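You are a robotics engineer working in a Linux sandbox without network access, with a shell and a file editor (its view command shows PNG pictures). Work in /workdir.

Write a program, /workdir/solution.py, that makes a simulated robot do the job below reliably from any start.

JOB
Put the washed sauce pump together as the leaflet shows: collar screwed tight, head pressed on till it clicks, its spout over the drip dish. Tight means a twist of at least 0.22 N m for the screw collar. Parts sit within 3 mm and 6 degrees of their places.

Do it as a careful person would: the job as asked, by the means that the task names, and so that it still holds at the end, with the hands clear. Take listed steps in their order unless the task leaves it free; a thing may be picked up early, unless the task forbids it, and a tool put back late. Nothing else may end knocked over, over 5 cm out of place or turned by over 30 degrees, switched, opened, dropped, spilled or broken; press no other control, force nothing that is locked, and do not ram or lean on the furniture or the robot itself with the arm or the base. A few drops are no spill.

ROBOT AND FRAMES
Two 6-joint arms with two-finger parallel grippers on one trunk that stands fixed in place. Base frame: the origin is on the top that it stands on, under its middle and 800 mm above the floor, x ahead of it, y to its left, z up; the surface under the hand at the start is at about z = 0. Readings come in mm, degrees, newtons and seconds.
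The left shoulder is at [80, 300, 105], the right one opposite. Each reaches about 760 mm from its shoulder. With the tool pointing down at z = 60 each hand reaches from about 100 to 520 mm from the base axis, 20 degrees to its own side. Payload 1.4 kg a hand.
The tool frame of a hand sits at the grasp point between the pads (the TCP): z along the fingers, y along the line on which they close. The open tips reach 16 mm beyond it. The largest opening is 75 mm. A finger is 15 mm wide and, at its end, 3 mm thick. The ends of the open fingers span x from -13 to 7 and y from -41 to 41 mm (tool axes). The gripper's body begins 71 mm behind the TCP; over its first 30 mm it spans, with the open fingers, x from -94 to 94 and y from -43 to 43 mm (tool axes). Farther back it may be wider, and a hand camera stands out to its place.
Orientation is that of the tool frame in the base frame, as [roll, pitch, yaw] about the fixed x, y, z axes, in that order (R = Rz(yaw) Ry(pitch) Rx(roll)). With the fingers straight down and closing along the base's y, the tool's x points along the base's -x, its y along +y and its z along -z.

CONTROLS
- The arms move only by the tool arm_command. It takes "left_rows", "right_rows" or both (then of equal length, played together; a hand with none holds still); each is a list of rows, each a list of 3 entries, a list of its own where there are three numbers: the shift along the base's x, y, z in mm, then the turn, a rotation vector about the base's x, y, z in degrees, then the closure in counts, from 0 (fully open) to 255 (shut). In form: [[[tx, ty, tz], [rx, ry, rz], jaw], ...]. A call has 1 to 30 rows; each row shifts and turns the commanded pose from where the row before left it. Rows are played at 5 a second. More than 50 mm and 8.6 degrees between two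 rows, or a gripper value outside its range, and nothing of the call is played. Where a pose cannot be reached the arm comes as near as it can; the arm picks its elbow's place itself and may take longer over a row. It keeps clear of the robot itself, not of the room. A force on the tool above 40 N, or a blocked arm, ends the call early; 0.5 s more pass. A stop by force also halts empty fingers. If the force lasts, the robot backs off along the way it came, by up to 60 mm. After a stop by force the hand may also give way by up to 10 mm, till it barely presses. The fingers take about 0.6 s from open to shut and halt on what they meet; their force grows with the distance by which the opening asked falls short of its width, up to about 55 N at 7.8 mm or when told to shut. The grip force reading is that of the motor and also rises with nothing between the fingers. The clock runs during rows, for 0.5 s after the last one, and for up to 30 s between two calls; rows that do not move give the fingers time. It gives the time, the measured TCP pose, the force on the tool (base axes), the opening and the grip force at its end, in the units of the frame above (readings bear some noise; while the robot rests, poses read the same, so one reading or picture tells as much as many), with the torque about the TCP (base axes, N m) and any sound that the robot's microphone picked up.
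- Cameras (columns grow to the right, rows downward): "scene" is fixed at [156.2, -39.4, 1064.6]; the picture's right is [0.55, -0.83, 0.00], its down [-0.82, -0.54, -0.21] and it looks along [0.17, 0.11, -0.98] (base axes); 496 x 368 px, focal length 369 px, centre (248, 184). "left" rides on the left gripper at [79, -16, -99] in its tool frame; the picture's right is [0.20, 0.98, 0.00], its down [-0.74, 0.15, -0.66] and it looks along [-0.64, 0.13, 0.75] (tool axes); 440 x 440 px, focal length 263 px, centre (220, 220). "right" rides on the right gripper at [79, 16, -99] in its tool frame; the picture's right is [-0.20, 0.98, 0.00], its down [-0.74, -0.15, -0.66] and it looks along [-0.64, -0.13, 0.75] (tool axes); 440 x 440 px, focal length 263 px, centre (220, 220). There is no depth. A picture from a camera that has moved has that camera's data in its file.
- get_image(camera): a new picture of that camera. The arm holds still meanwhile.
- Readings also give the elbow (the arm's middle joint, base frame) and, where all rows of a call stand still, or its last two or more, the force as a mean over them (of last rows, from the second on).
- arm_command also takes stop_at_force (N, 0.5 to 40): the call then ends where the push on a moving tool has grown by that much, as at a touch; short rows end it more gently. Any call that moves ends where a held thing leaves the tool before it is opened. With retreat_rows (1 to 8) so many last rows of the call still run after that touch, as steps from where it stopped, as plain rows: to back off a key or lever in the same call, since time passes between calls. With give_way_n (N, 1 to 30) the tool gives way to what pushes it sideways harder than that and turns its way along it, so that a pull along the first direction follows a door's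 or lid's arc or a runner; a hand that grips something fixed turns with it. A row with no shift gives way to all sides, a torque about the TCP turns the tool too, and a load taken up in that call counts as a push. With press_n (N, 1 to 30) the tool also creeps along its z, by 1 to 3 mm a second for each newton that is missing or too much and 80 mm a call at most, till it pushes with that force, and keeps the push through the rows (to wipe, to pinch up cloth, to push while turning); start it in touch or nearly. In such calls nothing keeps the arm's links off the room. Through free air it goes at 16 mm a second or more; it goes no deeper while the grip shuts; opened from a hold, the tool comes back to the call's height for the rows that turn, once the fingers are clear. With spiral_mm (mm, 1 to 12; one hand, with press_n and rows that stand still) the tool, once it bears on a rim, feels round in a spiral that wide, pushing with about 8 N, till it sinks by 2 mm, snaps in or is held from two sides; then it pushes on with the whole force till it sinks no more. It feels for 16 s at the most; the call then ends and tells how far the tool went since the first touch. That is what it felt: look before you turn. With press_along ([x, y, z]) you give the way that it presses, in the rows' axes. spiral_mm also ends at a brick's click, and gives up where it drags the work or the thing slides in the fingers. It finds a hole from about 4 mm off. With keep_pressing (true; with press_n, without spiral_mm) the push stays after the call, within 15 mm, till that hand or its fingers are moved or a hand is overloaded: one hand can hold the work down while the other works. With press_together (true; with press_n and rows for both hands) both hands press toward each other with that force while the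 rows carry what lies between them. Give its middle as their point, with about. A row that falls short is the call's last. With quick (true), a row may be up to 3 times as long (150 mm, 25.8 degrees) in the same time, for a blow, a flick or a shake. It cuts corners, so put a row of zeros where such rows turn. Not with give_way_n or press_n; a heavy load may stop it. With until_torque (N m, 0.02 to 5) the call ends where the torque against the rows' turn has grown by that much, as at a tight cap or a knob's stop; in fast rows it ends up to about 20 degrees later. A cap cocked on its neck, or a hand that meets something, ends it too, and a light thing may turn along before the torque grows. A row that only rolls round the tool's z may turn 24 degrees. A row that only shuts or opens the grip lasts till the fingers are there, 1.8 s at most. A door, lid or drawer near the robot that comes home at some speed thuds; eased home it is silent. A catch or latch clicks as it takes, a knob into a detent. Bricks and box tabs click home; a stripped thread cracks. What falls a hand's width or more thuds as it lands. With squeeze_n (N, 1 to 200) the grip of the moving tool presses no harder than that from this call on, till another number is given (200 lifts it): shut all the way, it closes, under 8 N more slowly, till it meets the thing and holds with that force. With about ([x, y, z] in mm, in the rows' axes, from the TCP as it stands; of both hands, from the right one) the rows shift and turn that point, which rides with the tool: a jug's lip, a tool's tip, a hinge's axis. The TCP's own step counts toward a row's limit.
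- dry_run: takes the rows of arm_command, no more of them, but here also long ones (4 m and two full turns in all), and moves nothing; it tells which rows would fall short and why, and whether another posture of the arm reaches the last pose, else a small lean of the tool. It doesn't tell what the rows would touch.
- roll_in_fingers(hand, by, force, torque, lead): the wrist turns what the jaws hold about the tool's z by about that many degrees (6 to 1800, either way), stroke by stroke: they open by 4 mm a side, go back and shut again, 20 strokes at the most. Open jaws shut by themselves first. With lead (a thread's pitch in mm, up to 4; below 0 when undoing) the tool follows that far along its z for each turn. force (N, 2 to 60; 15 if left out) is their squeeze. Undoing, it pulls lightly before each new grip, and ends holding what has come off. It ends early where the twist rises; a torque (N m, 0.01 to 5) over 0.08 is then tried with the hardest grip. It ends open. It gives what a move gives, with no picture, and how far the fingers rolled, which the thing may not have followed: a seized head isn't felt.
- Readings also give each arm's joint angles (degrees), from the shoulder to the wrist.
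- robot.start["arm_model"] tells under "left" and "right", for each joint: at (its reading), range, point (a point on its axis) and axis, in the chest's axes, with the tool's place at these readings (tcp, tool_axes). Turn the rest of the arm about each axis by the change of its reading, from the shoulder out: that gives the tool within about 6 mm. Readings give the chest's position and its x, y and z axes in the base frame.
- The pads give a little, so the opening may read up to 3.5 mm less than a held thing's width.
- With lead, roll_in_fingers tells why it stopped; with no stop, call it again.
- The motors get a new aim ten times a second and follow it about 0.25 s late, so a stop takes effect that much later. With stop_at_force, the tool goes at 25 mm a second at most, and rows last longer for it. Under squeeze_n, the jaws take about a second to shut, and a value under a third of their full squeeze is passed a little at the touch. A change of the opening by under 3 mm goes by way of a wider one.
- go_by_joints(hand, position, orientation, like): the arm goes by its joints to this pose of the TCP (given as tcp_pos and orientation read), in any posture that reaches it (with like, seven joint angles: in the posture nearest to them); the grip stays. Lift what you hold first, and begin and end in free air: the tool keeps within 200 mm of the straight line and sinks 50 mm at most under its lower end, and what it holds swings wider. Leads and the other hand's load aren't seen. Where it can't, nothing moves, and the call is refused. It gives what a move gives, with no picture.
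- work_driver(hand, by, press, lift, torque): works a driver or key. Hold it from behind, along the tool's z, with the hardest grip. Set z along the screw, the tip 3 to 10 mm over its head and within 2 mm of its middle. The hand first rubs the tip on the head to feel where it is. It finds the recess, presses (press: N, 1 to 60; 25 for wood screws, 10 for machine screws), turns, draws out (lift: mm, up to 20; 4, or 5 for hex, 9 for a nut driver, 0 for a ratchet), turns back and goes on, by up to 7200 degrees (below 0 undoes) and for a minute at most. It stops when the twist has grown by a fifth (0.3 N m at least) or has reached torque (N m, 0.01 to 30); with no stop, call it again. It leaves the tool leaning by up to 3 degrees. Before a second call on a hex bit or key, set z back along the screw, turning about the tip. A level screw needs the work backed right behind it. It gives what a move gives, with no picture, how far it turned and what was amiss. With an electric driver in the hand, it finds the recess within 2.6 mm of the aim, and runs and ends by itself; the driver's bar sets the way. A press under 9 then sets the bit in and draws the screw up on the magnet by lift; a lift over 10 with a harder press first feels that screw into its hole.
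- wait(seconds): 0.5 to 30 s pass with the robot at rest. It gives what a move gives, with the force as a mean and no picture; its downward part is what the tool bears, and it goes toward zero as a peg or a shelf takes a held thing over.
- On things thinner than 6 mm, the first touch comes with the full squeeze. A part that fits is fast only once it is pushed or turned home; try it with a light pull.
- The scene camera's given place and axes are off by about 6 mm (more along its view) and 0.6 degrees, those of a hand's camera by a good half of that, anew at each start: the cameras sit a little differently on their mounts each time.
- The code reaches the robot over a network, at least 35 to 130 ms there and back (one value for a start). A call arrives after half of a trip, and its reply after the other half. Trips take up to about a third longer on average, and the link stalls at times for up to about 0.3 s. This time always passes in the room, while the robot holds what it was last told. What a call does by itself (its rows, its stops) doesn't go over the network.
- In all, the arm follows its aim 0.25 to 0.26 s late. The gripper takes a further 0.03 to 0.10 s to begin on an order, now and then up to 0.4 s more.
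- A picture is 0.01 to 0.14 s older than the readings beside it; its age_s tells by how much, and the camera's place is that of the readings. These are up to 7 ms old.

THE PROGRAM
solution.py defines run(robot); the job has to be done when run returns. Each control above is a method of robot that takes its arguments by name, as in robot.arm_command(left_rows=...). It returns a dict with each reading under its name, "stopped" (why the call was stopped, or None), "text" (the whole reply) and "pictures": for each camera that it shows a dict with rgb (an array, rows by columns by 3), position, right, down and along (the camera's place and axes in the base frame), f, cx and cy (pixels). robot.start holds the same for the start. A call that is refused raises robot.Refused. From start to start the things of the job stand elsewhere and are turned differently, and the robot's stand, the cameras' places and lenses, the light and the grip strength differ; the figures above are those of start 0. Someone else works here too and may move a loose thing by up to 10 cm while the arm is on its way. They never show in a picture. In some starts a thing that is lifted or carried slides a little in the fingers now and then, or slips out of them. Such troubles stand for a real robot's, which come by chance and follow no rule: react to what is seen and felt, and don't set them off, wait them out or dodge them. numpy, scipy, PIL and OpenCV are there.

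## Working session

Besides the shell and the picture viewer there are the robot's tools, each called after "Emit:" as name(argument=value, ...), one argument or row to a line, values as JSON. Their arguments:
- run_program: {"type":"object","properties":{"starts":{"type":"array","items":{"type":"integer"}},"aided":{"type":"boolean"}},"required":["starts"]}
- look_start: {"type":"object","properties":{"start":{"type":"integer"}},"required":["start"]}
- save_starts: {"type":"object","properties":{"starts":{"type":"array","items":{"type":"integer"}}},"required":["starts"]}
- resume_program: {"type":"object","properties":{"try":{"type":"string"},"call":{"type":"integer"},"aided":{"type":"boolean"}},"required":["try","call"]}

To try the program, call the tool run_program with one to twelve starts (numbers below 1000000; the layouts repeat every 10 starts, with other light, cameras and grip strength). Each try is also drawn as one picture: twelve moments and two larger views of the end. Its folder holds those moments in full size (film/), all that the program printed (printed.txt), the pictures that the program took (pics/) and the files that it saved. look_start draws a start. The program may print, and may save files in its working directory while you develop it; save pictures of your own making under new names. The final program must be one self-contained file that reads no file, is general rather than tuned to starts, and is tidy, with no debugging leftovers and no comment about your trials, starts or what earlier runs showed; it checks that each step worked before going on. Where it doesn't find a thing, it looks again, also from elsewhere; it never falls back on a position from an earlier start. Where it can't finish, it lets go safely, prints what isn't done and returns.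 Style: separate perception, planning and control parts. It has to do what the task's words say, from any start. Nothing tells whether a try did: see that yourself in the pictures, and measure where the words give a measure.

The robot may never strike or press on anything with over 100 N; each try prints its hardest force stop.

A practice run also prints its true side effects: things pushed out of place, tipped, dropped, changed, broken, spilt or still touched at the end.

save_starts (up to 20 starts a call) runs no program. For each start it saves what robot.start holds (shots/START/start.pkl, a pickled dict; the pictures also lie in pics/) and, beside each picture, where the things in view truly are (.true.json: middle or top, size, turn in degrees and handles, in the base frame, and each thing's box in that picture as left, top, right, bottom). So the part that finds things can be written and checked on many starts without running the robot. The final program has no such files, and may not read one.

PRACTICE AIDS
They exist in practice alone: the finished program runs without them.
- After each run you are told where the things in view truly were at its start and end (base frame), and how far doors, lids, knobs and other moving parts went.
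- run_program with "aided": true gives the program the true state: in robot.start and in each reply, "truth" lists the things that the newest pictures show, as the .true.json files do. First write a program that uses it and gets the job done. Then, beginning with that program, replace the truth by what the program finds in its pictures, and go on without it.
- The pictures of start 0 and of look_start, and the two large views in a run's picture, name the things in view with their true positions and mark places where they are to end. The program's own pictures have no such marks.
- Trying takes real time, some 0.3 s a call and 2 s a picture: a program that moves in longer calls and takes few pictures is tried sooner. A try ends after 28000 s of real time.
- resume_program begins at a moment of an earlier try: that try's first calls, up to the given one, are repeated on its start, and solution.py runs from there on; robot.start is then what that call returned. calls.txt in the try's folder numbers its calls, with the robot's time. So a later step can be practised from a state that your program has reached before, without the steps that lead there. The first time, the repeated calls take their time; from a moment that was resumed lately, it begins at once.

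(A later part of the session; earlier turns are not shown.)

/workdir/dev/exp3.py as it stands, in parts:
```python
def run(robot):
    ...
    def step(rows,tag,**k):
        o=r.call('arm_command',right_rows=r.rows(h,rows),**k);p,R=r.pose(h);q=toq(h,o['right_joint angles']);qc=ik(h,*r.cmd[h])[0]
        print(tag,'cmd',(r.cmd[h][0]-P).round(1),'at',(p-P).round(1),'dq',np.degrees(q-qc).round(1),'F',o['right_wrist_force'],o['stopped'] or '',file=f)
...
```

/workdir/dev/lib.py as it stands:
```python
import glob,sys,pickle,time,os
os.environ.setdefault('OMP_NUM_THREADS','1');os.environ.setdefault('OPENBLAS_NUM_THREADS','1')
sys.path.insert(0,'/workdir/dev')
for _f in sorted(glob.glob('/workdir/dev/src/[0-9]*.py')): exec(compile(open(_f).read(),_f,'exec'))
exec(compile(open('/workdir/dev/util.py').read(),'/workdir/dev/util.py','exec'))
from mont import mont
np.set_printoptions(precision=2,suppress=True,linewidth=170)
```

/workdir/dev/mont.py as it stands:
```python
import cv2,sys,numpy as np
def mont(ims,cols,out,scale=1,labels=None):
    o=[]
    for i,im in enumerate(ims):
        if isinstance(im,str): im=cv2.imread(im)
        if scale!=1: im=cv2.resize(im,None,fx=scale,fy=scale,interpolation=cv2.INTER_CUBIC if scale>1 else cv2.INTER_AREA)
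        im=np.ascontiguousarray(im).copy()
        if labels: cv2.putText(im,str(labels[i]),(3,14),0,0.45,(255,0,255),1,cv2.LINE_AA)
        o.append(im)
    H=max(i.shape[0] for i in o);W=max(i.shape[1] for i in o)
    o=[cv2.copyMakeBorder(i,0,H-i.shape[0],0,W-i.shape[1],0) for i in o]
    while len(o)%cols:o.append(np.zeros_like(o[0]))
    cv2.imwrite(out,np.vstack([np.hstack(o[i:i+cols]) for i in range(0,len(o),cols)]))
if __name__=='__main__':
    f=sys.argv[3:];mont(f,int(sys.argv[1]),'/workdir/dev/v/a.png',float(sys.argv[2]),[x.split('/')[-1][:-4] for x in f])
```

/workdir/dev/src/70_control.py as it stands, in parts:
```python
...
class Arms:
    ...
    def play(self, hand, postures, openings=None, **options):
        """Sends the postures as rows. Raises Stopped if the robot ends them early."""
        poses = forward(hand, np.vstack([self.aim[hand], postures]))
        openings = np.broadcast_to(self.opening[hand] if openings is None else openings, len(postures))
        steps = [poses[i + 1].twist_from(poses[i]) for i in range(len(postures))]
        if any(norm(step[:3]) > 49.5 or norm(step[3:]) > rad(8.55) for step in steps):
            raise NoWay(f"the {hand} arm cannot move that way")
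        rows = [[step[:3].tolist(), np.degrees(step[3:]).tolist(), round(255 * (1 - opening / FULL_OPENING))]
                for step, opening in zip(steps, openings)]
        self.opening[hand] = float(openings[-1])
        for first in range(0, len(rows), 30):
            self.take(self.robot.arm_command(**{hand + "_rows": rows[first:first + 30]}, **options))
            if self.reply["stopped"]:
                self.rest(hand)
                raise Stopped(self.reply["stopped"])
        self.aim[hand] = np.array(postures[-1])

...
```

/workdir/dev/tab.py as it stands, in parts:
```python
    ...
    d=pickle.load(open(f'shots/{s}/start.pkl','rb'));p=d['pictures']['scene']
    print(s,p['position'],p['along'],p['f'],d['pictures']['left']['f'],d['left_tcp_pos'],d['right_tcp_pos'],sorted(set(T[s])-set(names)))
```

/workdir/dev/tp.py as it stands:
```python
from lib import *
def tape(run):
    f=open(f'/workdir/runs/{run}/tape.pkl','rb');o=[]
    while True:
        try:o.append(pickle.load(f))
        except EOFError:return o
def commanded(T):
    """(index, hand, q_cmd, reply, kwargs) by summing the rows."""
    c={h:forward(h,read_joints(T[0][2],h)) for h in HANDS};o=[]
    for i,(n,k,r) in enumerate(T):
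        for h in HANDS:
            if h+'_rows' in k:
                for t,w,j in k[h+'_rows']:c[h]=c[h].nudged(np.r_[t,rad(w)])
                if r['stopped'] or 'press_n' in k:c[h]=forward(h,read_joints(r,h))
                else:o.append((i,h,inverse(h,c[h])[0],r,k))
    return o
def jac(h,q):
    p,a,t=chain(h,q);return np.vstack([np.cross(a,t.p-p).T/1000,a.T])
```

```bash
cd /workdir; for s in 27 28 29; do echo == $s; awk '/fit dish/{f=1} f' runs/010_start$s/trace.txt | grep  "!!\|fit \|-> tighten\|-> plan_s\|-> sink False\|circle\|search\|-> locate\|press_head\|snap" | cut -c1-110 | uniq -f2 | head -50; done
```

```text
== 27
 42  105 fit dish
 60  180   -> sink False dish@(0.0 -0.2 3.3)(-0.7 -0.5)-0 
 89  234 fit lid
107  275     !! Lost the stand is not where it was
107  275    !! Lost the stand is not where it was
107  275   !! Lost the stand is not where it was
107  275   search stand
122  302    -> locate [1.13,(342.0 -161.1 48.8)(-0.4 0.2)-141] 3.6s
139  340 fit barrel
168  401 fit ball
194  457 fit spring
216  502 fit piston
242  549 fit collar
264  603   -> sink False collar@(3.2 1.3 3.0)(-0.0 -2.8)0 
270  609  -> plan_strokes [right,-0.63,6.98,4.89] 0.0s
336  778  -> tighten False 
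379  868  -> tighten True 
383  873 fit head
402  916   press_head head@(-0.9 0.9 12.6)(0.2 0.3)-0 [right,left]
405  923    -> sink False head@(-2.5 2.8 12.2)(1.7 3.2)-1 
408  931    . r 10 at (351.3 -195.4 232.0) lag (35.2 3.6 46.6) (2.7 -14.7 -2.6) F (-0.1 -1.0 13.6) T (0.02 -0.
409  934   -> press_head None head@(2.5 1.1 0.2)(0.9 -0.3)-1 
415  940    !! Lost the head is not where it was
415  940   !! Lost the head is not where it was
415  940   search head
431  979    -> locate [0.40,(304.5 -197.5 45.7)(-3.0 1.2)-84] 2.1s
458 1034    -> locate [0.56,(483.7 346.3 43.8)(0.7 3.3)-90] 11.6s
493 1122    -> locate [0.48,(461.3 334.9 48.2)(-2.4 1.5)-91] 11.0s
493 1122    !! GiveUp the head cannot be found
493 1122   !! GiveUp the head cannot be found
493 1122  !! GiveUp the head cannot be found
== 28
 41   93 fit dish
 51  156     !! NoWay the right camera has no view of that
 68  184 fit lid
 94  239 fit barrel
122  299 fit ball
145  345 fit spring
150  360   !! Lost the spring is not where it was
150  360   search spring
166  399    -> locate [0.98,(267.9 284.6 48.6)(0.2 0.2)0] 0.4s
190  456 fit piston
215  505 fit collar
226  528   !! Lost the collar is not where it was
226  528   search collar
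242  549    -> locate [1.00,(197.3 257.7 48.8)(-0.7 0.0)-0] 0.5s
252  575   !! Lost the collar is not where it was
252  575   search collar
268  608    -> locate [1.00,(195.1 266.1 49.0)(-0.5 -0.0)0] 0.4s
292  662   -> sink False collar@(-2.0 -0.3 4.4)(-1.2 2.0)0 
298  668  -> plan_strokes [right,-0.63,6.28,4.19] 0.0s
303  682  !! NoWay the right arm cannot move that way
== 29
 41  128 fit dish
 85  263 fit lid
108  322    -> sink False lid@(2.3 1.1 7.2)(0.4 -2.2)0 
122  352   -> sink False lid@(-0.3 -0.2 3.7)(0.5 -1.1)0 
128  359 fit barrel
158  425 fit ball
168  450     !! NoWay the right camera has no view of that
179  467 fit spring
200  513    -> sink False spring@(1.0 0.9 68.6)(2.2 -1.1)0 
210  531    -> sink False spring@(1.2 1.7 68.5)(2.3 -1.3)0 
210  531    circle spring@(1.2 1.7 68.5)(2.3 -1.3)0 58 64
213  540    -> circle False spring@(1.8 5.4 69.0)(2.7 -0.9)0 
223  558    -> sink False spring@(0.6 2.0 68.9)(2.4 -1.1)0 
223  558    circle spring@(0.6 2.0 68.9)(2.4 -1.1)0 58 64
226  568    -> circle False spring@(2.9 5.6 69.1)(2.9 -1.1)0 
239  594    -> sink False spring@(1.6 0.9 65.6)(1.5 -1.1)-0 
239  594    circle spring@(1.6 0.9 65.6)(1.5 -1.1)-0 58 64
242  603    -> circle False spring@(1.9 3.6 65.6)(2.1 -0.6)0 
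245  607    !! Trouble the spring does not go in
245  607   !! Trouble the spring does not go in
257  631    -> sink False spring@(0.9 0.4 66.6)(1.1 -1.0)-0 
267  649    -> sink False spring@(0.2 1.4 66.2)(2.1 -0.7)-0 
267  649    circle spring@(0.2 1.4 66.2)(2.1 -0.7)-0 58 64
269  655    -> circle True spring@(1.5 2.4 59.5)(0.8 -0.1)-0 
274  663 fit piston
303  722 fit collar
329  776  -> plan_strokes [right,-0.63,6.46,4.54] 0.0s
401  961  -> tighten False 
505 1177  !! Trouble the collar does not screw down
```

```bash
cd /workdir; t() { awk -v a=$2 -v b=$3 '$1>=a && $1<=b' runs/010_start$1/trace.txt | grep -v "truth\|-> release\|plan_view\|-> bring\|-> post_\| post_obs" | cut -c1-170; }; t 28 145 150; grep "truth spring\|truth collar" runs/010_start28/trace.txt | cut -c1-150 | sed -n '1,2p;9,22p'; t 28 215 226;  t 28 243 252
```

```text
145  345    . l 10 at (281.1 -115.9 220.1) lag (-0.8 -0.1 0.7) (0.0 0.1 -0.2) F (-0.7 2.7 -1.6) T (-0.01 -0.01 0.01) gap 35.6 0.1   
145  345   check_seat ball [left,right]
145  345   -> check_seat None ball 
145  345  -> insert None ball 
145  345 fit spring
145  345  plan_transfer spring .
145  345  -> plan_transfer [right m12.6 w18 b10 lean-50,None] 0.2s
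145  345  pick spring right m12.6 w18 b10 lean-50
146  350   . l 20 at (250.0 310.3 265.1) lag (0.5 -0.0 2.8) (-0.1 -0.5 -0.1) F (1.0 -1.9 1.9) T (0.00 -0.09 0.08) gap 35.6 0.1   
147  356   . r 25 at (241.3 236.4 121.9) lag (0.2 -3.2 2.8) (0.2 -0.5 -0.0) F (-2.1 -7.2 -1.0) T (0.00 -0.03 -0.02) gap 39.9 0.1   
148  356   look r head:NO coll:0.85/85 spri:NO
148  356   shows spring True
149  360   . r 14 at (253.6 260.8 98.5) lag (-0.7 -0.9 -0.4) (0.3 -0.3 0.1) F (1.3 3.9 0.7) T (-0.07 0.00 0.01) gap 39.9 0.2   
150  360   look r head:NO coll:0.80/86 spri:NO
150  360   shows spring False
150  360   !! Lost the spring is not where it was
150  360  recover .
150  360   search spring
150  360    tour . 150.00
 41   93    truth spring [265.0, 278.0, 68.0] 178.0 0 belief off (2.8 6.4 0.4) rel (267.9 284.4 48.4)(-0.2 -0.2)0
 41   93    truth collar [194.0, 254.0, 58.0] 56.0 0 belief off (3.3 3.8 1.3) rel (197.1 257.7 49.3)(-0.5 0.8)-0
145  345   truth spring [265.0, 278.0, 68.0] 178.0 0 belief off (2.9 6.4 0.4) rel (267.9 284.4 48.4)(-0.2 -0.1)0
145  345   truth collar [194.0, 254.0, 58.0] 56.0 0 belief off (3.3 3.9 1.2) rel (197.2 257.8 49.2)(-0.5 0.7)-0
166  399      truth spring [265.0, 278.0, 68.0] 178.0 0 belief off (2.9 6.5 0.7) rel (267.9 284.6 48.7)(0.2 0.2)0
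166  399      truth collar [194.0, 254.0, 58.0] 56.0 0 belief off (3.3 3.9 1.2) rel (197.2 257.8 49.2)(-0.4 0.6)-0
190  456   truth spring [286.0, -137.0, 123.0] 52.0 0
190  456   truth collar [194.0, 254.0, 58.0] 56.0 0 belief off (3.3 3.9 1.2) rel (197.2 257.9 49.2)(-0.4 0.6)-0
215  505   truth spring [286.0, -137.0, 123.0] 52.0 0
215  505   truth collar [194.0, 254.0, 58.0] 56.0 0 belief off (3.3 3.9 1.2) rel (197.2 257.8 49.2)(-0.4 0.6)-0
242  549      truth spring [286.0, -137.0, 123.0] 52.0 0
242  549      truth collar [194.0, 254.0, 58.0] 56.0 0 belief off (3.4 3.8 0.8) rel (197.4 257.7 48.8)(-0.7 0.0)-0
268  608      truth spring [286.0, -137.0, 123.0] 52.0 0
268  608      truth collar [192.0, 263.0, 58.0] 53.0 0 belief off (3.1 3.2 1.0) rel (195.1 266.1 49.0)(-0.5 -0.0)-0
298  668   truth spring [286.0, -137.0, 123.0] 52.0 0
298  668   truth collar [286.0, -137.0, 175.0] -13.0 0 belief off (16.6 6.5 0.9) rel (-0.1 -0.4 26.5)(-1.0 0.7)-160
215  505    look l lid:0.86/137 barr:0.81/59 pist:0.70/47
215  505   -> check_seat None piston 
215  505  -> insert None piston 
215  505 fit collar
215  505  plan_transfer collar .
215  505  -> plan_transfer [right m13.7 w52 b9 lean-36,None] 0.2s
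215  505  pick collar right m13.7 w52 b9 lean-36
216  510   . l 15 at (249.7 310.3 267.9) lag (0.6 -0.1 5.8) (0.2 -0.7 -0.3) F (-1.2 -0.3 -3.7) T (-0.02 -0.05 -0.04) gap 74.6 0.1   
217  515   . r 21 at (199.5 217.8 115.1) lag (1.8 -1.0 3.4) (0.0 0.1 -0.2) F (-0.6 -2.0 -1.0) T (0.01 0.00 -0.01) gap 74.4 0.0   
218  515   look r head:NO coll:0.86/101
219  517   . r 14 at (199.6 224.4 103.1) lag (2.1 -13.5 18.1) (-0.1 0.1 0.0) F (-1.4 -3.3 -1.8) T (0.01 0.03 0.01) gap 74.4 0.1   
220  517   look r head:NO coll:0.91/101
221  518   . r 14 at (199.3 224.4 103.6) lag (1.6 -26.6 36.1) (-0.1 0.1 0.1) F (-0.5 -1.6 -0.4) T (-0.01 0.02 0.02) gap 74.4 0.0   
222  519   . r 23 at (199.3 224.4 103.6) lag (3.2 -53.2 72.1) (-0.2 0.2 0.1) F (-1.1 -2.4 0.2) T (-0.02 0.00 0.00) gap 74.4 0.1   
223  521   . r 23 at (201.2 226.8 102.0) lag (6.8 -77.5 106.4) (0.2 0.1 -0.0) F (-2.8 -7.9 -2.4) T (-0.05 -0.01 -0.07) gap 74.4 0.0   
224  523   . r 5 at (202.2 227.9 101.3) lag (7.9 -76.4 105.6) (0.6 -0.3 -0.1) F (0.1 -0.3 0.1) T (0.00 -0.01 -0.03) gap 0.2 34.7   
225  524   . r 2 at (202.3 228.3 101.3) lag (8.0 -76.0 105.6) (0.7 -0.2 0.0) F (0.3 0.1 0.4) T (0.01 -0.02 0.02) gap 73.8 0.0   
226  528   . r 12 at (202.9 196.4 142.1) lag (8.2 -75.8 102.1) (0.0 -0.0 -0.2) F (0.1 -1.1 -1.1) T (0.01 -0.04 0.01) gap 73.8 0.1   
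226  528   !! Lost the collar is not where it was
226  528  recover .
226  528   search collar
226  528    tour . 150.00
243  556   . r 23 at (151.1 147.8 171.4) lag (-49.4 -68.0 58.9) (6.7 13.4 8.1) F (-2.2 -1.8 -1.0) T (-0.02 -0.02 -0.02) gap 73.8 0.1   
244  556   look r head:0.61/31 coll:0.84/102
245  560   . r 14 at (148.4 168.3 143.8) lag (-51.5 -66.8 58.1) (6.9 13.7 9.0) F (-1.8 -1.6 -0.9) T (0.03 -0.02 -0.02) gap 73.8 0.0   
246  560   look r coll:0.87/102
247  566   . r 30 at (192.8 241.2 75.7) lag (-4.8 -9.0 9.0) (0.7 1.7 0.6) F (-0.1 -2.4 -0.6) T (0.04 -0.01 0.03) gap 73.8 0.0   
248  567   . r 11 at (192.8 241.3 75.8) lag (-9.5 -18.1 18.1) (0.7 1.7 0.6) F (-1.3 -3.3 -1.3) T (0.02 0.07 0.02) gap 73.8 0.0   
249  568   . r 11 at (192.8 241.3 75.8) lag (-14.2 -27.1 27.2) (0.7 1.7 0.6) F (-0.9 -2.5 -1.6) T (0.03 0.01 0.02) gap 73.8 0.1   
250  570   . r 5 at (192.9 241.8 75.4) lag (-14.0 -26.6 26.8) (0.8 1.4 0.7) F (-1.8 -6.3 0.2) T (0.07 0.02 0.03) gap 45.0 50.8   
251  572   . r 2 at (193.4 241.7 73.9) lag (-13.5 -26.7 25.3) (0.8 1.3 0.6) F (0.1 -0.6 -0.1) T (0.01 -0.06 0.00) gap 73.8 0.0   
252  575   . r 12 at (191.3 209.4 114.5) lag (-15.8 -27.1 21.6) (-0.1 1.6 0.6) F (0.0 1.4 0.0) T (-0.01 -0.02 -0.05) gap 73.8 0.1   
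252  575   !! Lost the collar is not where it was
252  575  recover .
252  575   search collar
252  575    tour . 150.00
```

```bash
cd /workdir/dev; python3 - <<'E'
from tp import *
T=tape('010_start28')
for i in (219,221,243,247): print(i,T[i][2]['stopped'],'|',T[i][2]['text'][:420].replace('\n',' / '),'\n',T[i][2]['left_tcp_pos'],T[i][2]['left_elbow'],T[i][2]['right_joint angles'],'\n')
print(T[219][2].keys())
import collections,re
for s in (23,27,28,29):
    c=collections.Counter()
    for n,k,r in tape('010_start%d'%s):
        if n=='arm_command': c[re.sub(r'[-\d.]+','#',r['text'].split('\n')[0])[:200]]+=1
    print(s,c)
E
```

```text
219 None | t: 517.0 / left_tcp_pos: [250.8, 305.5, 265.7] / left_orientation: [179.9, 35.7, 179.8] / left_wrist_force: [0.3, 0.8, 0.6] / left_wrist_torque: [0.01, -0.03, 0.03] / left_finger_gap: 74.6 / left_finger_force: 0.1 / left_joint angles: [-2.4, -30.4, 0.0, 96.6, 78.1, 88.6, -2.1] / left_elbow: [-54.8, 295.2, 332.8] / right_tcp_pos: [208.5, 200.9, 98.6] / right_orientation: [176.3, 31.1, -94.9] / right_wrist_force: [-1.4, -3.3, -1.8] / right_wr 
 [250.8, 305.5, 265.7] [-54.8, 295.2, 332.8] [71.1, 40.1, 0.0, 59.0, 51.4, 79.2, -12.1] 

221 None | t: 518.3 / left_tcp_pos: [250.8, 305.5, 265.7] / left_orientation: [179.9, 35.7, 179.8] / left_wrist_force: [-0.1, -1.6, 1.1] / left_wrist_torque: [0.04, -0.02, -0.02] / left_finger_gap: 74.6 / left_finger_force: 0.1 / left_joint angles: [-2.4, -30.4, 0.0, 96.6, 78.1, 88.6, -2.1] / left_elbow: [-54.8, 295.2, 332.8] / right_tcp_pos: [208.4, 201.0, 98.7] / right_orientation: [176.3, 31.1, -94.9] / right_wrist_force: [-0.5, -1.6, -0.4] / right 
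 [250.8, 305.5, 265.7] [-54.8, 295.2, 332.8] [71.1, 40.0, 0.0, 59.0, 51.4, 79.2, -12.1] 

243 None | t: 556.5 / left_tcp_pos: [249.3, 305.3, 263.2] / left_orientation: [-180.0, 35.2, -179.8] / left_wrist_force: [-0.1, -0.3, -0.3] / left_wrist_torque: [0.0, 0.02, -0.02] / left_finger_gap: 74.6 / left_finger_force: 0.0 / left_joint angles: [-2.2, -30.6, 0.0, 97.2, 78.2, 88.9, -1.6] / left_elbow: [-55.0, 296.6, 333.5] / right_tcp_pos: [159.3, 126.1, 165.3] / right_orientation: [160.5, 36.3, -95.7] / right_wrist_force: [-2.2, -1.8, -1.0] / rig 
 [249.3, 305.3, 263.2] [-55.0, 296.6, 333.5] [67.7, 18.8, 0.0, 78.8, 52.4, 61.3, -15.2] 

247 None | t: 566.4 / left_tcp_pos: [249.4, 305.3, 263.3] / left_orientation: [-180.0, 35.3, -179.8] / left_wrist_force: [0.0, -0.4, -0.6] / left_wrist_torque: [0.01, -0.02, 0.0] / left_finger_gap: 74.6 / left_finger_force: 0.1 / left_joint angles: [-2.2, -30.6, 0.0, 97.2, 78.2, 88.9, -1.6] / left_elbow: [-55.0, 296.6, 333.5] / right_tcp_pos: [203.6, 218.2, 71.5] / right_orientation: [175.0, 31.7, -95.1] / right_wrist_force: [-0.1, -2.4, -0.6] / right 
 [249.4, 305.3, 263.3] [-55.0, 296.6, 333.5] [71.8, 43.8, 0.0, 59.0, 47.1, 78.3, -11.3] 

dict_keys(['stopped', 'text', 't', 'left_tcp_pos', 'left_orientation', 'left_wrist_force', 'left_wrist_torque', 'left_finger_gap', 'left_finger_force', 'left_joint angles', 'left_elbow', 'right_tcp_pos', 'right_orientation', 'right_wrist_force', 'right_wrist_torque', 'right_finger_gap', 'right_finger_force', 'right_joint angles', 'right_elbow', 'right hand out of reach, approached as far as the arm can', "right joints allow a turn about the tool's z of", 'chest position', 'chest axes', 'truth', 'pictures'])
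23 Counter({'t: #': 360})
27 Counter({'t: #': 321})
28 Counter({'t: #': 183})
29 Counter({'t: #': 360})
```

```bash
cd /workdir/dev; python3 - <<'E'
from tp import *
T=tape('010_start28')
std=set(T[146][2].keys())
for s in (23,27,28,29):
    T=tape('010_start%d'%s)
    for i,(n,k,r) in enumerate(T):
        if n=='arm_command':
            ex={a:r[a] for a in r if a not in std}
            if ex: print(s,i,str(ex)[:330])
E
grep -n "^ *2[12][0-9]" ../runs/010_start28/calls.txt | head -3 | cut -c1-200
```

```text
23 2 {"right joints allow a turn about the tool's z of": [140.0, -120.0]}
23 15 {'left_mean force': [-0.94, -0.44, -0.99], 'right_mean force': [0.37, -0.04, 0.61]}
23 28 {"right joints allow a turn about the tool's z of": [40.0, -210.0]}
23 30 {"right joints allow a turn about the tool's z of": [70.0, -170.0]}
23 32 {"right joints allow a turn about the tool's z of": [10.0, -230.0]}
23 34 {"right joints allow a turn about the tool's z of": [50.0, -190.0]}
23 36 {"right joints allow a turn about the tool's z of": [100.0, -140.0]}
23 38 {"right joints allow a turn about the tool's z of": [230.0, 0.0]}
23 40 {"right joints allow a turn about the tool's z of": [230.0, -10.0]}
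23 42 {"right joints allow a turn about the tool's z of": [140.0, -120.0]}
23 48 {'left_mean force': [0.22, -0.28, -0.02], 'right_mean force': [0.61, 0.29, 1.08]}
23 58 {'left_mean force': [-0.04, 0.27, -0.5], 'right_mean force': [0.28, 0.19, 0.74]}
23 62 {"right joints allow a turn about the tool's z of": [150.0, -90.0]}
23 64 {"right joints allow a turn about the tool's z of": [150.0, -90.0]}
23 66 {"right joints allow a turn about the tool's z of": [150.0, -90.0]}
23 67 {'left_mean force': [-0.12, -0.12, -0.73], 'right_mean force': [0.36, 0.37, 0.29], "right joints allow a turn about the tool's z of": [150.0, -90.0]}
23 68 {"right joints allow a turn about the tool's z of": [150.0, -90.0]}
23 70 {"right joints allow a turn about the tool's z of": [170.0, -70.0]}
23 74 {"right joints allow a turn about the tool's z of": [170.0, -70.0]}
23 77 {"right joints allow a turn about the tool's z of": [170.0, -70.0]}
23 78 {"right joints allow a turn about the tool's z of": [170.0, -70.0]}
23 79 {"right joints allow a turn about the tool's z of": [170.0, -70.0]}
23 80 {"right joints allow a turn about the tool's z of": [170.0, -70.0]}
23 81 {"right joints allow a turn about the tool's z of": [170.0, -70.0]}
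23 82 {"right joints allow a turn about the tool's z of": [170.0, -70.0]}
23 83 {"right joints allow a turn about the tool's z of": [170.0, -70.0]}
23 84 {"right joints allow a turn about the tool's z of": [170.0, -70.0]}
23 87 {'left_mean force': [-0.02, 0.38, 0.16], 'right_mean force': [-0.32, 0.19, 0.39], "right joints allow a turn about the tool's z of": [170.0, -70.0]}
23 88 {"right joints allow a turn about the tool's z of": [170.0, -70.0]}
23 91 {"right joints allow a turn about the tool's z of": [140.0, -120.0]}
23 98 {'left_mean force': [-0.06, 0.15, 0.39], 'right_mean force': [0.06, 0.46, -0.85]}
23 102 {"right joints allow a turn about the tool's z of": [100.0, -150.0]}
23 115 {'left_mean force': [1.02, -0.7, 0.21], 'right_mean force': [0.22, -0.33, 0.18]}
23 120 {"right joints allow a turn about the tool's z of": [90.0, -150.0]}
23 122 {"right joints allow a turn about the tool's z of": [90.0, -140.0]}
23 124 {"right joints allow a turn about the tool's z of": [90.0, -140.0]}
23 125 {"right joints allow a turn about the tool's z of": [90.0, -140.0]}
23 126 {'left_mean force': [0.03, -0.67, -0.04], 'right_mean force': [1.12, 1.19, 0.82], "right joints allow a turn about the tool's z of": [90.0, -140.0]}
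23 127 {"right joints allow a turn about the tool's z of": [90.0, -140.0]}
23 129 {"right joints allow a turn about the tool's z of": [80.0, -160.0]}
23 133 {"right joints allow a turn about the tool's z of": [80.0, -160.0]}
23 136 {"right joints allow a turn about the tool's z of": [80.0, -160.0]}
23 137 {"right joints allow a turn about the tool's z of": [80.0, -160.0]}
23 138 {"right joints allow a turn about the tool's z of": [80.0, -160.0]}
23 141 {'left_mean force': [-1.73, 0.56, -1.18], 'right_mean force': [0.21, 0.29, -0.26], "right joints allow a turn about the tool's z of": [80.0, -160.0]}
23 142 {"right joints allow a turn about the tool's z of": [70.0, -170.0]}
23 146 {"right joints allow a turn about the tool's z of": [130.0, -110.0]}
23 148 {"right joints allow a turn about the tool's z of": [130.0, -110.0]}
23 150 {"right joints allow a turn about the tool's z of": [130.0, -110.0]}
23 151 {"right joints allow a turn about the tool's z of": [130.0, -110.0]}
23 152 {"right joints allow a turn about the tool's z of": [130.0, -110.0]}
23 153 {'left_mean force': [0.12, -0.11, 0.66], 'right_mean force': [1.04, 1.3, 0.54], "right joints allow a turn about the tool's z of": [130.0, -110.0]}
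23 154 {"right joints allow a turn about the tool's z of": [130.0, -110.0]}
23 156 {"right joints allow a turn about the tool's z of": [120.0, -120.0]}
23 160 {"right joints allow a turn about the tool's z of": [120.0, -120.0]}
23 163 {"right joints allow a turn about the tool's z of": [120.0, -120.0]}
23 164 {"right joints allow a turn about the tool's z of": [120.0, -120.0]}
23 167 {'left_mean force': [-0.6, 0.66, -0.9], 'right_mean force': [0.14, 0.07, -0.08], "right joints allow a turn about the tool's z of": [120.0, -120.0], 'heard': 'thud'}
23 168 {"right joints allow a turn about the tool's z of": [120.0, -120.0]}
23 170 {"right joints allow a turn about the tool's z of": [50.0, -190.0]}
23 172 {"right joints allow a turn about the tool's z of": [50.0, -190.0]}
23 174 {"right joints allow a turn about the tool's z of": [50.0, -190.0]}
23 175 {"right joints allow a turn about the tool's z of": [50.0, -190.0]}
23 176 {'left_mean force': [0.33, 0.21, 0.55], 'right_mean force': [0.2, 0.65, 0.5], "right joints allow a turn about the tool's z of": [50.0, -190.0]}
23 177 {"right joints allow a turn about the tool's z of": [50.0, -190.0]}
23 179 {"right joints allow a turn about the tool's z of": [90.0, -150.0]}
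23 183 {"right joints allow a turn about the tool's z of": [90.0, -60.0]}
23 186 {"right joints allow a turn about the tool's z of": [90.0, -60.0]}
23 187 {"right joints allow a turn about the tool's z of": [90.0, -60.0]}
23 188 {"right joints allow a turn about the tool's z of": [90.0, -60.0]}
23 189 {"right joints allow a turn about the tool's z of": [90.0, -60.0]}
23 190 {"right joints allow a turn about the tool's z of": [90.0, -150.0]}
23 191 {"right joints allow a turn about the tool's z of": [90.0, -150.0]}
23 194 {'left_mean force': [-1.05, 0.36, -0.71], 'right_mean force': [0.03, -0.08, -0.41], "right joints allow a turn about the tool's z of": [90.0, -150.0]}
23 195 {"right joints allow a turn about the tool's z of": [90.0, -150.0]}
23 196 {"right joints allow a turn about the tool's z of": [140.0, -120.0]}
23 202 {'left_mean force': [-0.25, -0.01, 0.15], 'right_mean force': [0.88, 0.43, 0.55]}
23 206 {"right joints allow a turn about the tool's z of": [180.0, -70.0]}
23 217 {'left_mean force': [-0.02, 0.21, 0.25], 'right_mean force': [-0.48, -0.09, -1.06]}
23 222 {"right joints allow a turn about the tool's z of": [80.0, -160.0]}
23 224 {"right joints allow a turn about the tool's z of": [80.0, -150.0]}
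23 226 {"right joints allow a turn about the tool's z of": [80.0, -150.0]}
23 227 {"right joints allow a turn about the tool's z of": [80.0, -150.0]}
23 228 {'left_mean force': [0.24, -0.35, 0.55], 'right_mean force': [-0.98, -1.59, 0.41], "right joints allow a turn about the tool's z of": [80.0, -150.0]}
23 229 {"right joints allow a turn about the tool's z of": [80.0, -150.0]}
23 231 {"right joints allow a turn about the tool's z of": [100.0, -140.0]}
23 235 {"right joints allow a turn about the tool's z of": [100.0, -140.0]}
23 238 {"right joints allow a turn about the tool's z of": [100.0, -140.0]}
23 239 {"right joints allow a turn about the tool's z of": [100.0, -140.0]}
23 240 {"right joints allow a turn about the tool's z of": [100.0, -140.0]}
23 241 {"right joints allow a turn about the tool's z of": [100.0, -140.0]}
23 242 {"right joints allow a turn about the tool's z of": [100.0, -140.0]}
23 243 {"right joints allow a turn about the tool's z of": [100.0, -140.0]}
23 244 {"right joints allow a turn about the tool's z of": [100.0, -140.0]}
23 247 {'left_mean force': [-0.13, -0.02, -0.12], 'right_mean force': [0.81, 0.47, 0.84], "right joints allow a turn about the tool's z of": [100.0, -140.0]}
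23 248 {"right joints allow a turn about the tool's z of": [100.0, -140.0]}
23 252 {"right joints allow a turn about the tool's z of": [200.0, -40.0]}
23 254 {"right joints allow a turn about the tool's z of": [190.0, -50.0]}
23 255 {'left_mean force': [0.17, -0.4, 0.3], 'right_mean force': [0.53, -0.08, 1.18], "right joints allow a turn about the tool's z of": [190.0, -50.0]}
23 256 {"right joints allow a turn about the tool's z of": [190.0, -50.0]}
23 257 {"right joints allow a turn about the tool's z of": [50.0, -190.0]}
23 259 {'left_mean force': [0.18, -0.23, 0.23], 'right_mean force': [-0.74, -0.99, 0.3], "right joints allow a turn about the tool's z of": [50.0, -190.0]}
23 260 {"right joints allow a turn about the tool's z of": [190.0, -50.0]}
23 261 {'left_mean force': [0.4, -0.25, 0.23], 'right_mean force': [0.61, 0.21, 1.08], "right joints allow a turn about the tool's z of": [190.0, -50.0]}
23 262 {"right joints allow a turn about the tool's z of": [190.0, -50.0]}
23 263 {"right joints allow a turn about the tool's z of": [50.0, -190.0]}
23 265 {'left_mean force': [0.22, 0.01, 0.18], 'right_mean force': [0.43, 0.74, 1.49], "right joints allow a turn about the tool's z of": [50.0, -190.0]}
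23 266 {"right joints allow a turn about the tool's z of": [190.0, -50.0]}
23 267 {'left_mean force': [0.16, -0.25, 0.22], 'right_mean force': [-0.93, -0.03, -0.15], "right joints allow a turn about the tool's z of": [190.0, -50.0]}
23 268 {"right joints allow a turn about the tool's z of": [190.0, -50.0]}
23 269 {"right joints allow a turn about the tool's z of": [50.0, -190.0]}
23 271 {'left_mean force': [-0.03, -0.44, 0.1], 'right_mean force': [-0.63, -0.37, 0.09], "right joints allow a turn about the tool's z of": [50.0, -190.0]}
23 272 {"right joints allow a turn about the tool's z of": [190.0, -50.0]}
23 273 {'left_mean force': [0.1, -0.14, 0.03], 'right_mean force': [-0.59, -0.08, 0.44], "right joints allow a turn about the tool's z of": [190.0, -50.0]}
23 274 {"right joints allow a turn about the tool's z of": [190.0, -50.0]}
23 275 {"right joints allow a turn about the tool's z of": [50.0, -190.0]}
23 277 {'left_mean force': [-0.01, -0.11, 0.16], 'right_mean force': [-0.67, -0.42, -0.14], "right joints allow a turn about the tool's z of": [50.0, -190.0]}
23 278 {"right joints allow a turn about the tool's z of": [190.0, -50.0]}
23 279 {'left_mean force': [-0.04, -0.02, 0.18], 'right_mean force': [-0.05, 0.11, 0.65], "right joints allow a turn about the tool's z of": [190.0, -50.0]}
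23 280 {"right joints allow a turn about the tool's z of": [190.0, -50.0]}
23 281 {"right joints allow a turn about the tool's z of": [50.0, -190.0]}
23 283 {'left_mean force': [-0.03, -0.31, 0.28], 'right_mean force': [-0.41, -0.51, -0.25], "right joints allow a turn about the tool's z of": [50.0, -190.0]}
23 284 {"right joints allow a turn about the tool's z of": [190.0, -50.0]}
23 285 {'left_mean force': [0.07, 0.06, 0.11], 'right_mean force': [-1.78, -0.71, -0.1], "right joints allow a turn about the tool's z of": [190.0, -50.0]}
23 286 {"right joints allow a turn about the tool's z of": [190.0, -50.0]}
23 287 {"right joints allow a turn about the tool's z of": [50.0, -190.0]}
23 289 {'left_mean force': [0.05, -0.07, 0.02], 'right_mean force': [0.08, 0.04, 0.81], "right joints allow a turn about the tool's z of": [50.0, -190.0]}
23 290 {"right joints allow a turn about the tool's z of": [190.0, -50.0]}
23 291 {'left_mean force': [0.0, -0.29, 0.07], 'right_mean force': [-0.82, 0.45, 0.34], "right joints allow a turn about the tool's z of": [190.0, -50.0]}
23 292 {"right joints allow a turn about the tool's z of": [190.0, -50.0]}
23 293 {"right joints allow a turn about the tool's z of": [50.0, -190.0]}
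23 295 {'left_mean force': [-0.45, -0.04, -0.13], 'right_mean force': [-1.13, -1.4, -0.6], "right joints allow a turn about the tool's z of": [50.0, -190.0]}
23 296 {"right joints allow a turn about the tool's z of": [190.0, -50.0]}
23 297 {'left_mean force': [0.04, -0.11, -0.1], 'right_mean force': [-1.03, -0.11, -0.32], "right joints allow a turn about the tool's z of": [190.0, -50.0]}
23 298 {"right joints allow a turn about the tool's z of": [190.0, -50.0]}
23 299 {"right joints allow a turn about the tool's z of": [50.0, -190.0]}
23 301 {'left_mean force': [0.19, 0.07, 0.09], 'right_mean force': [-1.94, -2.58, -0.72], "right joints allow a turn about the tool's z of": [50.0, -190.0]}
23 302 {"right joints allow a turn about the tool's z of": [190.0, -50.0]}
23 303 {'left_mean force': [0.21, 0.08, -0.17], 'right_mean force': [0.55, 0.37, 0.65], "right joints allow a turn about the tool's z of": [190.0, -50.0]}
23 304 {"right joints allow a turn about the tool's z of": [190.0, -50.0]}
23 305 {"right joints allow a turn about the tool's z of": [50.0, -190.0]}
23 307 {'left_mean force': [0.28, -0.15, -0.12], 'right_mean force': [-0.18, -0.66, 0.81], "right joints allow a turn about the tool's z of": [50.0, -190.0]}
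23 308 {"right joints allow a turn about the tool's z of": [190.0, -50.0]}
23 309 {'left_mean force': [-0.04, -0.13, -0.12], 'right_mean force': [0.75, -0.19, 0.9], "right joints allow a turn about the tool's z of": [190.0, -50.0]}
23 310 {"right joints allow a turn about the tool's z of": [190.0, -50.0]}
23 311 {"right joints allow a turn about the tool's z of": [180.0, -60.0], 'stopped in row 4 (right hand)': 'the torque grew by the amount asked; the commanded pose is now the measured one'}
23 312 {'left_mean force': [-0.03, 0.04, 0.27], 'right_mean force': [0.09, 0.3, 1.85], "right joints allow a turn about the tool's z of": [180.0, -60.0]}
23 313 {'left_mean force': [0.13, 0.12, 0.01], 'right_mean force': [0.53, 0.7, 2.28], "right joints allow a turn about the tool's z of": [180.0, -60.0]}
23 314 {'left_mean force': [-0.2, 0.03, -0.11], 'right_mean force': [-2.77, 0.36, 0.01], "right joints allow a turn about the tool's z of": [180.0, -60.0]}
23 315 {'left_mean force': [0.19, 0.2, 0.09], 'right_mean force': [1.35, 1.22, 2.83], "right joints allow a turn about the tool's z of": [180.0, -70.0]}
23 316 {'left_mean force': [-0.19, -0.25, 0.12], 'right_mean force': [1.43, 0.75, 1.0], "right joints allow a turn about the tool's z of": [180.0, -60.0]}
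23 318 {'left_mean force': [-0.01, 0.27, -0.02], 'right_mean force': [0.32, -0.04, 0.77], "right joints allow a turn about the tool's z of": [180.0, -60.0]}
23 319 {"right joints allow a turn about the tool's z of": [190.0, -50.0]}
23 320 {'left_mean force': [0.01, 0.04, -0.01], 'right_mean force': [-1.8, -0.23, -0.57], "right joints allow a turn about the tool's z of": [190.0, -50.0]}
23 321 {"right joints allow a turn about the tool's z of": [190.0, -50.0]}
23 322 {"right joints allow a turn about the tool's z of": [190.0, -50.0], 'stopped in row 2 (right hand)': 'the torque grew by the amount asked; the commanded pose is now the measured one'}
23 323 {'left_mean force': [-0.16, 0.12, 0.11], 'right_mean force': [-3.34, 0.58, -0.01], "right joints allow a turn about the tool's z of": [190.0, -50.0]}
< truncated lines 158-812 >
...tool's z of": [190.0, -50.0]}
29 389 {"right joints allow a turn about the tool's z of": [190.0, -50.0]}
29 390 {"right joints allow a turn about the tool's z of": [40.0, -200.0]}
29 392 {'left_mean force': [0.14, -0.08, 0.28], 'right_mean force': [-0.67, 0.77, 2.16], "right joints allow a turn about the tool's z of": [40.0, -200.0]}
29 393 {"right joints allow a turn about the tool's z of": [190.0, -50.0]}
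29 394 {'left_mean force': [0.0, 0.3, -0.07], 'right_mean force': [-1.0, 0.4, -0.08], "right joints allow a turn about the tool's z of": [190.0, -50.0]}
29 395 {"right joints allow a turn about the tool's z of": [190.0, -60.0]}
29 396 {"right joints allow a turn about the tool's z of": [180.0, -70.0], 'stopped in row 3 (right hand)': 'the torque grew by the amount asked; the commanded pose is now the measured one'}
29 397 {'left_mean force': [0.15, 0.46, 0.01], 'right_mean force': [-0.81, 1.08, 1.31], "right joints allow a turn about the tool's z of": [180.0, -70.0]}
29 398 {'left_mean force': [-0.06, 0.13, -0.05], 'right_mean force': [-0.27, 0.04, 1.89], "right joints allow a turn about the tool's z of": [180.0, -70.0]}
29 399 {'left_mean force': [-0.06, 0.43, -0.23], 'right_mean force': [-1.1, 0.92, 1.96], "right joints allow a turn about the tool's z of": [180.0, -70.0]}
29 400 {'left_mean force': [0.03, 0.03, 0.0], 'right_mean force': [-1.3, 1.32, 2.67], "right joints allow a turn about the tool's z of": [180.0, -70.0]}
29 401 {'left_mean force': [0.07, 0.21, -0.02], 'right_mean force': [-1.6, 1.43, 0.13], "right joints allow a turn about the tool's z of": [180.0, -70.0]}
29 403 {'left_mean force': [-0.04, -0.13, 0.14], 'right_mean force': [1.4, 0.69, 1.25], "right joints allow a turn about the tool's z of": [180.0, -70.0]}
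29 404 {"right joints allow a turn about the tool's z of": [190.0, -50.0]}
29 405 {'left_mean force': [-0.05, 0.16, 0.28], 'right_mean force': [-0.53, 0.17, -0.48], "right joints allow a turn about the tool's z of": [190.0, -50.0]}
29 406 {"right joints allow a turn about the tool's z of": [190.0, -50.0]}
29 407 {"right joints allow a turn about the tool's z of": [190.0, -60.0], 'stopped in row 3 (right hand)': 'the torque grew by the amount asked; the commanded pose is now the measured one'}
29 408 {'left_mean force': [0.0, 0.01, 0.01], 'right_mean force': [-2.52, 1.19, 0.43], "right joints allow a turn about the tool's z of": [180.0, -60.0]}
29 409 {'left_mean force': [-0.12, 0.18, 0.26], 'right_mean force': [0.4, -0.01, 2.51], "right joints allow a turn about the tool's z of": [180.0, -60.0]}
29 410 {'left_mean force': [0.22, 0.06, 0.46], 'right_mean force': [-2.37, 0.48, 0.59], "right joints allow a turn about the tool's z of": [180.0, -70.0]}
29 411 {'left_mean force': [0.13, 0.24, 0.0], 'right_mean force': [-1.0, 0.44, 1.24], "right joints allow a turn about the tool's z of": [180.0, -70.0]}
29 412 {'left_mean force': [-0.24, 0.19, 0.0], 'right_mean force': [0.39, 0.54, 0.88], "right joints allow a turn about the tool's z of": [180.0, -60.0]}
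29 414 {'left_mean force': [0.07, 0.01, -0.11], 'right_mean force': [0.65, 0.37, 0.45], "right joints allow a turn about the tool's z of": [180.0, -60.0]}
29 415 {"right joints allow a turn about the tool's z of": [190.0, -50.0]}
29 416 {'left_mean force': [0.01, 0.11, 0.16], 'right_mean force': [0.57, -0.18, 0.57], "right joints allow a turn about the tool's z of": [190.0, -50.0]}
29 417 {"right joints allow a turn about the tool's z of": [190.0, -50.0]}
29 418 {"right joints allow a turn about the tool's z of": [190.0, -60.0], 'stopped in row 3 (right hand)': 'the torque grew by the amount asked; the commanded pose is now the measured one'}
29 419 {'left_mean force': [0.2, -0.13, -0.08], 'right_mean force': [-0.97, -1.48, 1.21], "right joints allow a turn about the tool's z of": [190.0, -60.0]}
29 420 {'left_mean force': [-0.39, 0.13, 0.12], 'right_mean force': [-1.29, 0.18, -0.25], "right joints allow a turn about the tool's z of": [190.0, -60.0]}
29 421 {'left_mean force': [0.04, -0.03, -0.1], 'right_mean force': [-1.38, 0.7, 0.35], "right joints allow a turn about the tool's z of": [190.0, -60.0]}
29 422 {'left_mean force': [-0.12, 0.35, -0.3], 'right_mean force': [-1.25, 0.75, 0.03], "right joints allow a turn about the tool's z of": [190.0, -60.0]}
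29 423 {'left_mean force': [-0.06, 0.38, -0.1], 'right_mean force': [-2.57, -0.61, 0.42], "right joints allow a turn about the tool's z of": [190.0, -60.0]}
29 425 {'left_mean force': [0.05, 0.2, 0.12], 'right_mean force': [-0.6, -0.49, -0.75], "right joints allow a turn about the tool's z of": [190.0, -60.0]}
29 426 {"right joints allow a turn about the tool's z of": [200.0, -50.0]}
29 427 {'left_mean force': [0.26, 0.21, -0.25], 'right_mean force': [-0.87, -1.13, -0.44], "right joints allow a turn about the tool's z of": [200.0, -50.0]}
29 428 {"right joints allow a turn about the tool's z of": [190.0, -50.0]}
29 429 {"right joints allow a turn about the tool's z of": [180.0, -60.0], 'stopped in row 3 (right hand)': 'the torque grew by the amount asked; the commanded pose is now the measured one'}
29 430 {'left_mean force': [0.24, 0.4, 0.31], 'right_mean force': [-0.9, 0.07, 1.65], "right joints allow a turn about the tool's z of": [180.0, -70.0]}
29 431 {'left_mean force': [0.13, 0.29, -0.06], 'right_mean force': [-0.16, 1.35, 1.84], "right joints allow a turn about the tool's z of": [180.0, -70.0]}
29 432 {'left_mean force': [0.09, 0.16, -0.47], 'right_mean force': [-0.02, -0.21, 1.56], "right joints allow a turn about the tool's z of": [180.0, -70.0]}
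29 433 {'left_mean force': [0.03, 0.17, 0.07], 'right_mean force': [-2.05, 0.1, 0.52], "right joints allow a turn about the tool's z of": [180.0, -70.0]}
29 434 {'left_mean force': [0.21, 0.05, -0.11], 'right_mean force': [-0.28, 0.33, 0.77], "right joints allow a turn about the tool's z of": [180.0, -70.0]}
29 436 {'left_mean force': [-0.05, -0.07, 0.18], 'right_mean force': [0.64, 0.76, 0.41], "right joints allow a turn about the tool's z of": [180.0, -70.0]}
29 437 {"right joints allow a turn about the tool's z of": [190.0, -50.0]}
29 438 {'left_mean force': [-0.2, 0.04, 0.12], 'right_mean force': [0.74, -0.19, 0.72], "right joints allow a turn about the tool's z of": [190.0, -50.0]}
29 439 {"right joints allow a turn about the tool's z of": [190.0, -50.0]}
29 440 {"right joints allow a turn about the tool's z of": [190.0, -60.0], 'stopped in row 2 (right hand)': 'the torque grew by the amount asked; the commanded pose is now the measured one'}
29 441 {'left_mean force': [0.18, -0.01, 0.29], 'right_mean force': [-1.94, 0.08, -0.07], "right joints allow a turn about the tool's z of": [190.0, -60.0]}
29 442 {'left_mean force': [0.1, -0.06, -0.08], 'right_mean force': [-2.36, 0.09, 0.27], "right joints allow a turn about the tool's z of": [190.0, -60.0]}
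29 443 {'left_mean force': [0.1, 0.28, -0.18], 'right_mean force': [-1.41, -0.07, 0.87], "right joints allow a turn about the tool's z of": [190.0, -60.0]}
29 444 {'left_mean force': [0.09, 0.11, -0.28], 'right_mean force': [0.57, 0.17, 2.25], "right joints allow a turn about the tool's z of": [190.0, -60.0]}
29 445 {'left_mean force': [-0.11, -0.16, -0.15], 'right_mean force': [0.3, -1.11, 0.69], "right joints allow a turn about the tool's z of": [190.0, -60.0]}
29 447 {'left_mean force': [0.0, 0.19, 0.12], 'right_mean force': [-0.17, -0.83, -0.13], "right joints allow a turn about the tool's z of": [190.0, -60.0]}
29 448 {"right joints allow a turn about the tool's z of": [190.0, -50.0]}
29 449 {'left_mean force': [-0.13, 0.07, -0.1], 'right_mean force': [-0.56, -0.21, 0.16], "right joints allow a turn about the tool's z of": [190.0, -50.0]}
29 450 {"right joints allow a turn about the tool's z of": [190.0, -50.0]}
29 451 {"right joints allow a turn about the tool's z of": [190.0, -60.0], 'stopped in row 3 (right hand)': 'the torque grew by the amount asked; the commanded pose is now the measured one'}
29 452 {'left_mean force': [0.3, 0.26, -0.02], 'right_mean force': [-2.56, -0.46, -0.26], "right joints allow a turn about the tool's z of": [190.0, -60.0]}
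29 453 {'left_mean force': [0.12, 0.29, 0.31], 'right_mean force': [-1.35, -0.66, 0.74], "right joints allow a turn about the tool's z of": [190.0, -60.0]}
29 454 {'left_mean force': [-0.07, -0.11, -0.07], 'right_mean force': [-1.36, 0.27, 0.83], "right joints allow a turn about the tool's z of": [190.0, -60.0]}
29 455 {'left_mean force': [0.1, 0.01, -0.07], 'right_mean force': [-2.04, 0.35, 0.89], "right joints allow a turn about the tool's z of": [190.0, -60.0]}
29 456 {'left_mean force': [0.03, -0.12, -0.12], 'right_mean force': [-1.43, 0.01, 0.21], "right joints allow a turn about the tool's z of": [190.0, -60.0]}
29 458 {'left_mean force': [0.37, -0.05, 0.24], 'right_mean force': [-0.92, 0.13, -0.2], "right joints allow a turn about the tool's z of": [190.0, -60.0]}
29 459 {"right joints allow a turn about the tool's z of": [200.0, -50.0]}
29 460 {'left_mean force': [-0.03, 0.09, 0.36], 'right_mean force': [-0.13, 0.2, 0.03], "right joints allow a turn about the tool's z of": [200.0, -50.0]}
29 461 {"right joints allow a turn about the tool's z of": [190.0, -50.0]}
29 462 {"right joints allow a turn about the tool's z of": [190.0, -60.0], 'stopped in row 3 (right hand)': 'the torque grew by the amount asked; the commanded pose is now the measured one'}
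29 463 {'left_mean force': [0.05, 0.19, 0.21], 'right_mean force': [0.14, 1.21, 1.37], "right joints allow a turn about the tool's z of": [190.0, -60.0]}
29 464 {'left_mean force': [-0.17, 0.05, 0.11], 'right_mean force': [-1.71, 0.87, 0.47], "right joints allow a turn about the tool's z of": [190.0, -60.0]}
29 465 {'left_mean force': [-0.05, 0.39, 0.07], 'right_mean force': [-0.99, 1.0, 0.14], "right joints allow a turn about the tool's z of": [190.0, -60.0]}
29 466 {'left_mean force': [-0.04, 0.03, 0.01], 'right_mean force': [-2.03, 2.78, 0.61], "right joints allow a turn about the tool's z of": [190.0, -60.0]}
29 467 {'left_mean force': [0.23, 0.02, -0.11], 'right_mean force': [-1.73, 3.02, 0.04], "right joints allow a turn about the tool's z of": [190.0, -60.0]}
29 469 {'left_mean force': [0.16, -0.02, 0.07], 'right_mean force': [0.15, 0.73, -0.63], "right joints allow a turn about the tool's z of": [190.0, -60.0]}
29 470 {"right joints allow a turn about the tool's z of": [200.0, -50.0]}
29 471 {'left_mean force': [0.0, 0.16, -0.05], 'right_mean force': [-0.76, -0.25, -0.11], "right joints allow a turn about the tool's z of": [200.0, -50.0]}
29 472 {"right joints allow a turn about the tool's z of": [200.0, -50.0]}
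29 473 {"right joints allow a turn about the tool's z of": [190.0, -60.0], 'stopped in row 3 (right hand)': 'the torque grew by the amount asked; the commanded pose is now the measured one'}
29 474 {'left_mean force': [-0.17, 0.0, -0.11], 'right_mean force': [0.65, -0.5, 2.31], "right joints allow a turn about the tool's z of": [180.0, -60.0]}
29 475 {'left_mean force': [0.27, -0.28, 0.12], 'right_mean force': [0.1, 1.85, 2.23], "right joints allow a turn about the tool's z of": [180.0, -60.0]}
29 476 {'left_mean force': [0.2, -0.12, -0.25], 'right_mean force': [-1.89, 0.31, 0.72], "right joints allow a turn about the tool's z of": [180.0, -70.0]}
29 477 {'left_mean force': [-0.22, -0.07, 0.24], 'right_mean force': [-0.74, -0.62, 2.97], "right joints allow a turn about the tool's z of": [180.0, -70.0]}
29 478 {'left_mean force': [-0.17, 0.24, 0.11], 'right_mean force': [-1.12, -0.06, -1.44], "right joints allow a turn about the tool's z of": [180.0, -60.0]}
29 480 {'left_mean force': [-0.15, -0.08, -0.08], 'right_mean force': [-0.07, -0.03, -0.13], "right joints allow a turn about the tool's z of": [180.0, -60.0]}
29 481 {"right joints allow a turn about the tool's z of": [190.0, -50.0]}
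29 482 {'left_mean force': [-0.03, 0.01, -0.07], 'right_mean force': [0.62, 0.64, 0.29], "right joints allow a turn about the tool's z of": [190.0, -50.0]}
29 483 {"right joints allow a turn about the tool's z of": [190.0, -50.0]}
29 484 {"right joints allow a turn about the tool's z of": [190.0, -60.0], 'stopped in row 3 (right hand)': 'the torque grew by the amount asked; the commanded pose is now the measured one'}
29 485 {'left_mean force': [0.05, -0.09, -0.31], 'right_mean force': [0.38, 0.26, 2.27], "right joints allow a turn about the tool's z of": [190.0, -60.0]}
29 486 {'left_mean force': [-0.2, 0.06, -0.23], 'right_mean force': [-0.35, 1.23, 0.58], "right joints allow a turn about the tool's z of": [190.0, -60.0]}
29 487 {'left_mean force': [0.11, 0.27, 0.04], 'right_mean force': [-1.7, 0.09, 0.63], "right joints allow a turn about the tool's z of": [190.0, -60.0]}
29 488 {'left_mean force': [-0.02, -0.18, 0.12], 'right_mean force': [-1.24, 0.64, 0.31], "right joints allow a turn about the tool's z of": [190.0, -60.0]}
29 489 {'left_mean force': [0.15, 0.23, -0.2], 'right_mean force': [0.34, 0.27, 0.23], "right joints allow a turn about the tool's z of": [190.0, -60.0]}
29 491 {'left_mean force': [0.05, 0.25, 0.29], 'right_mean force': [-0.8, -0.04, -1.06], "right joints allow a turn about the tool's z of": [190.0, -60.0]}
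29 492 {"right joints allow a turn about the tool's z of": [190.0, -50.0]}
29 493 {'left_mean force': [-0.21, -0.22, 0.18], 'right_mean force': [0.19, -0.47, 0.21], "right joints allow a turn about the tool's z of": [190.0, -50.0]}
29 494 {"right joints allow a turn about the tool's z of": [190.0, -50.0]}
29 495 {"right joints allow a turn about the tool's z of": [190.0, -50.0], 'stopped in row 2 (right hand)': 'the torque grew by the amount asked; the commanded pose is now the measured one'}
29 496 {'left_mean force': [-0.18, -0.17, 0.05], 'right_mean force': [-0.19, 0.49, 1.61], "right joints allow a turn about the tool's z of": [190.0, -60.0]}
29 497 {'left_mean force': [-0.12, 0.56, 0.03], 'right_mean force': [-1.36, 0.92, 1.52], "right joints allow a turn about the tool's z of": [190.0, -60.0]}
29 498 {'left_mean force': [-0.15, 0.11, -0.13], 'right_mean force': [-1.52, 0.24, 2.05], "right joints allow a turn about the tool's z of": [190.0, -60.0]}
29 499 {'left_mean force': [0.07, -0.19, -0.03], 'right_mean force': [-1.46, 1.19, 1.43], "right joints allow a turn about the tool's z of": [190.0, -60.0]}
29 500 {'left_mean force': [-0.12, -0.02, 0.01], 'right_mean force': [-0.64, -0.39, 0.28], "right joints allow a turn about the tool's z of": [190.0, -60.0]}
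29 502 {'left_mean force': [0.15, -0.17, -0.07], 'right_mean force': [0.98, 0.02, 0.66], "right joints allow a turn about the tool's z of": [190.0, -60.0]}
29 503 {"right joints allow a turn about the tool's z of": [190.0, -50.0]}
29 504 {"right joints allow a turn about the tool's z of": [200.0, -50.0]}
210:210 499.4 s get_image
211:211 499.8 s get_image
212:212 502.5 s arm_command
```

```bash
cd /workdir/runs/010_start28; python3 ../../dev/mont.py 3 0.6 ov/148_right.jpg ov/150_right.jpg ov/218_right.jpg; ls film | head -30
```

```text
00_0s.png
01_24s.png
02_51s.png
03_129s.png
04_157s.png
05_185s.png
06_232s.png
07_293s.png
08_367s.png
09_472s.png
10_582s.png
11_682s.png
```

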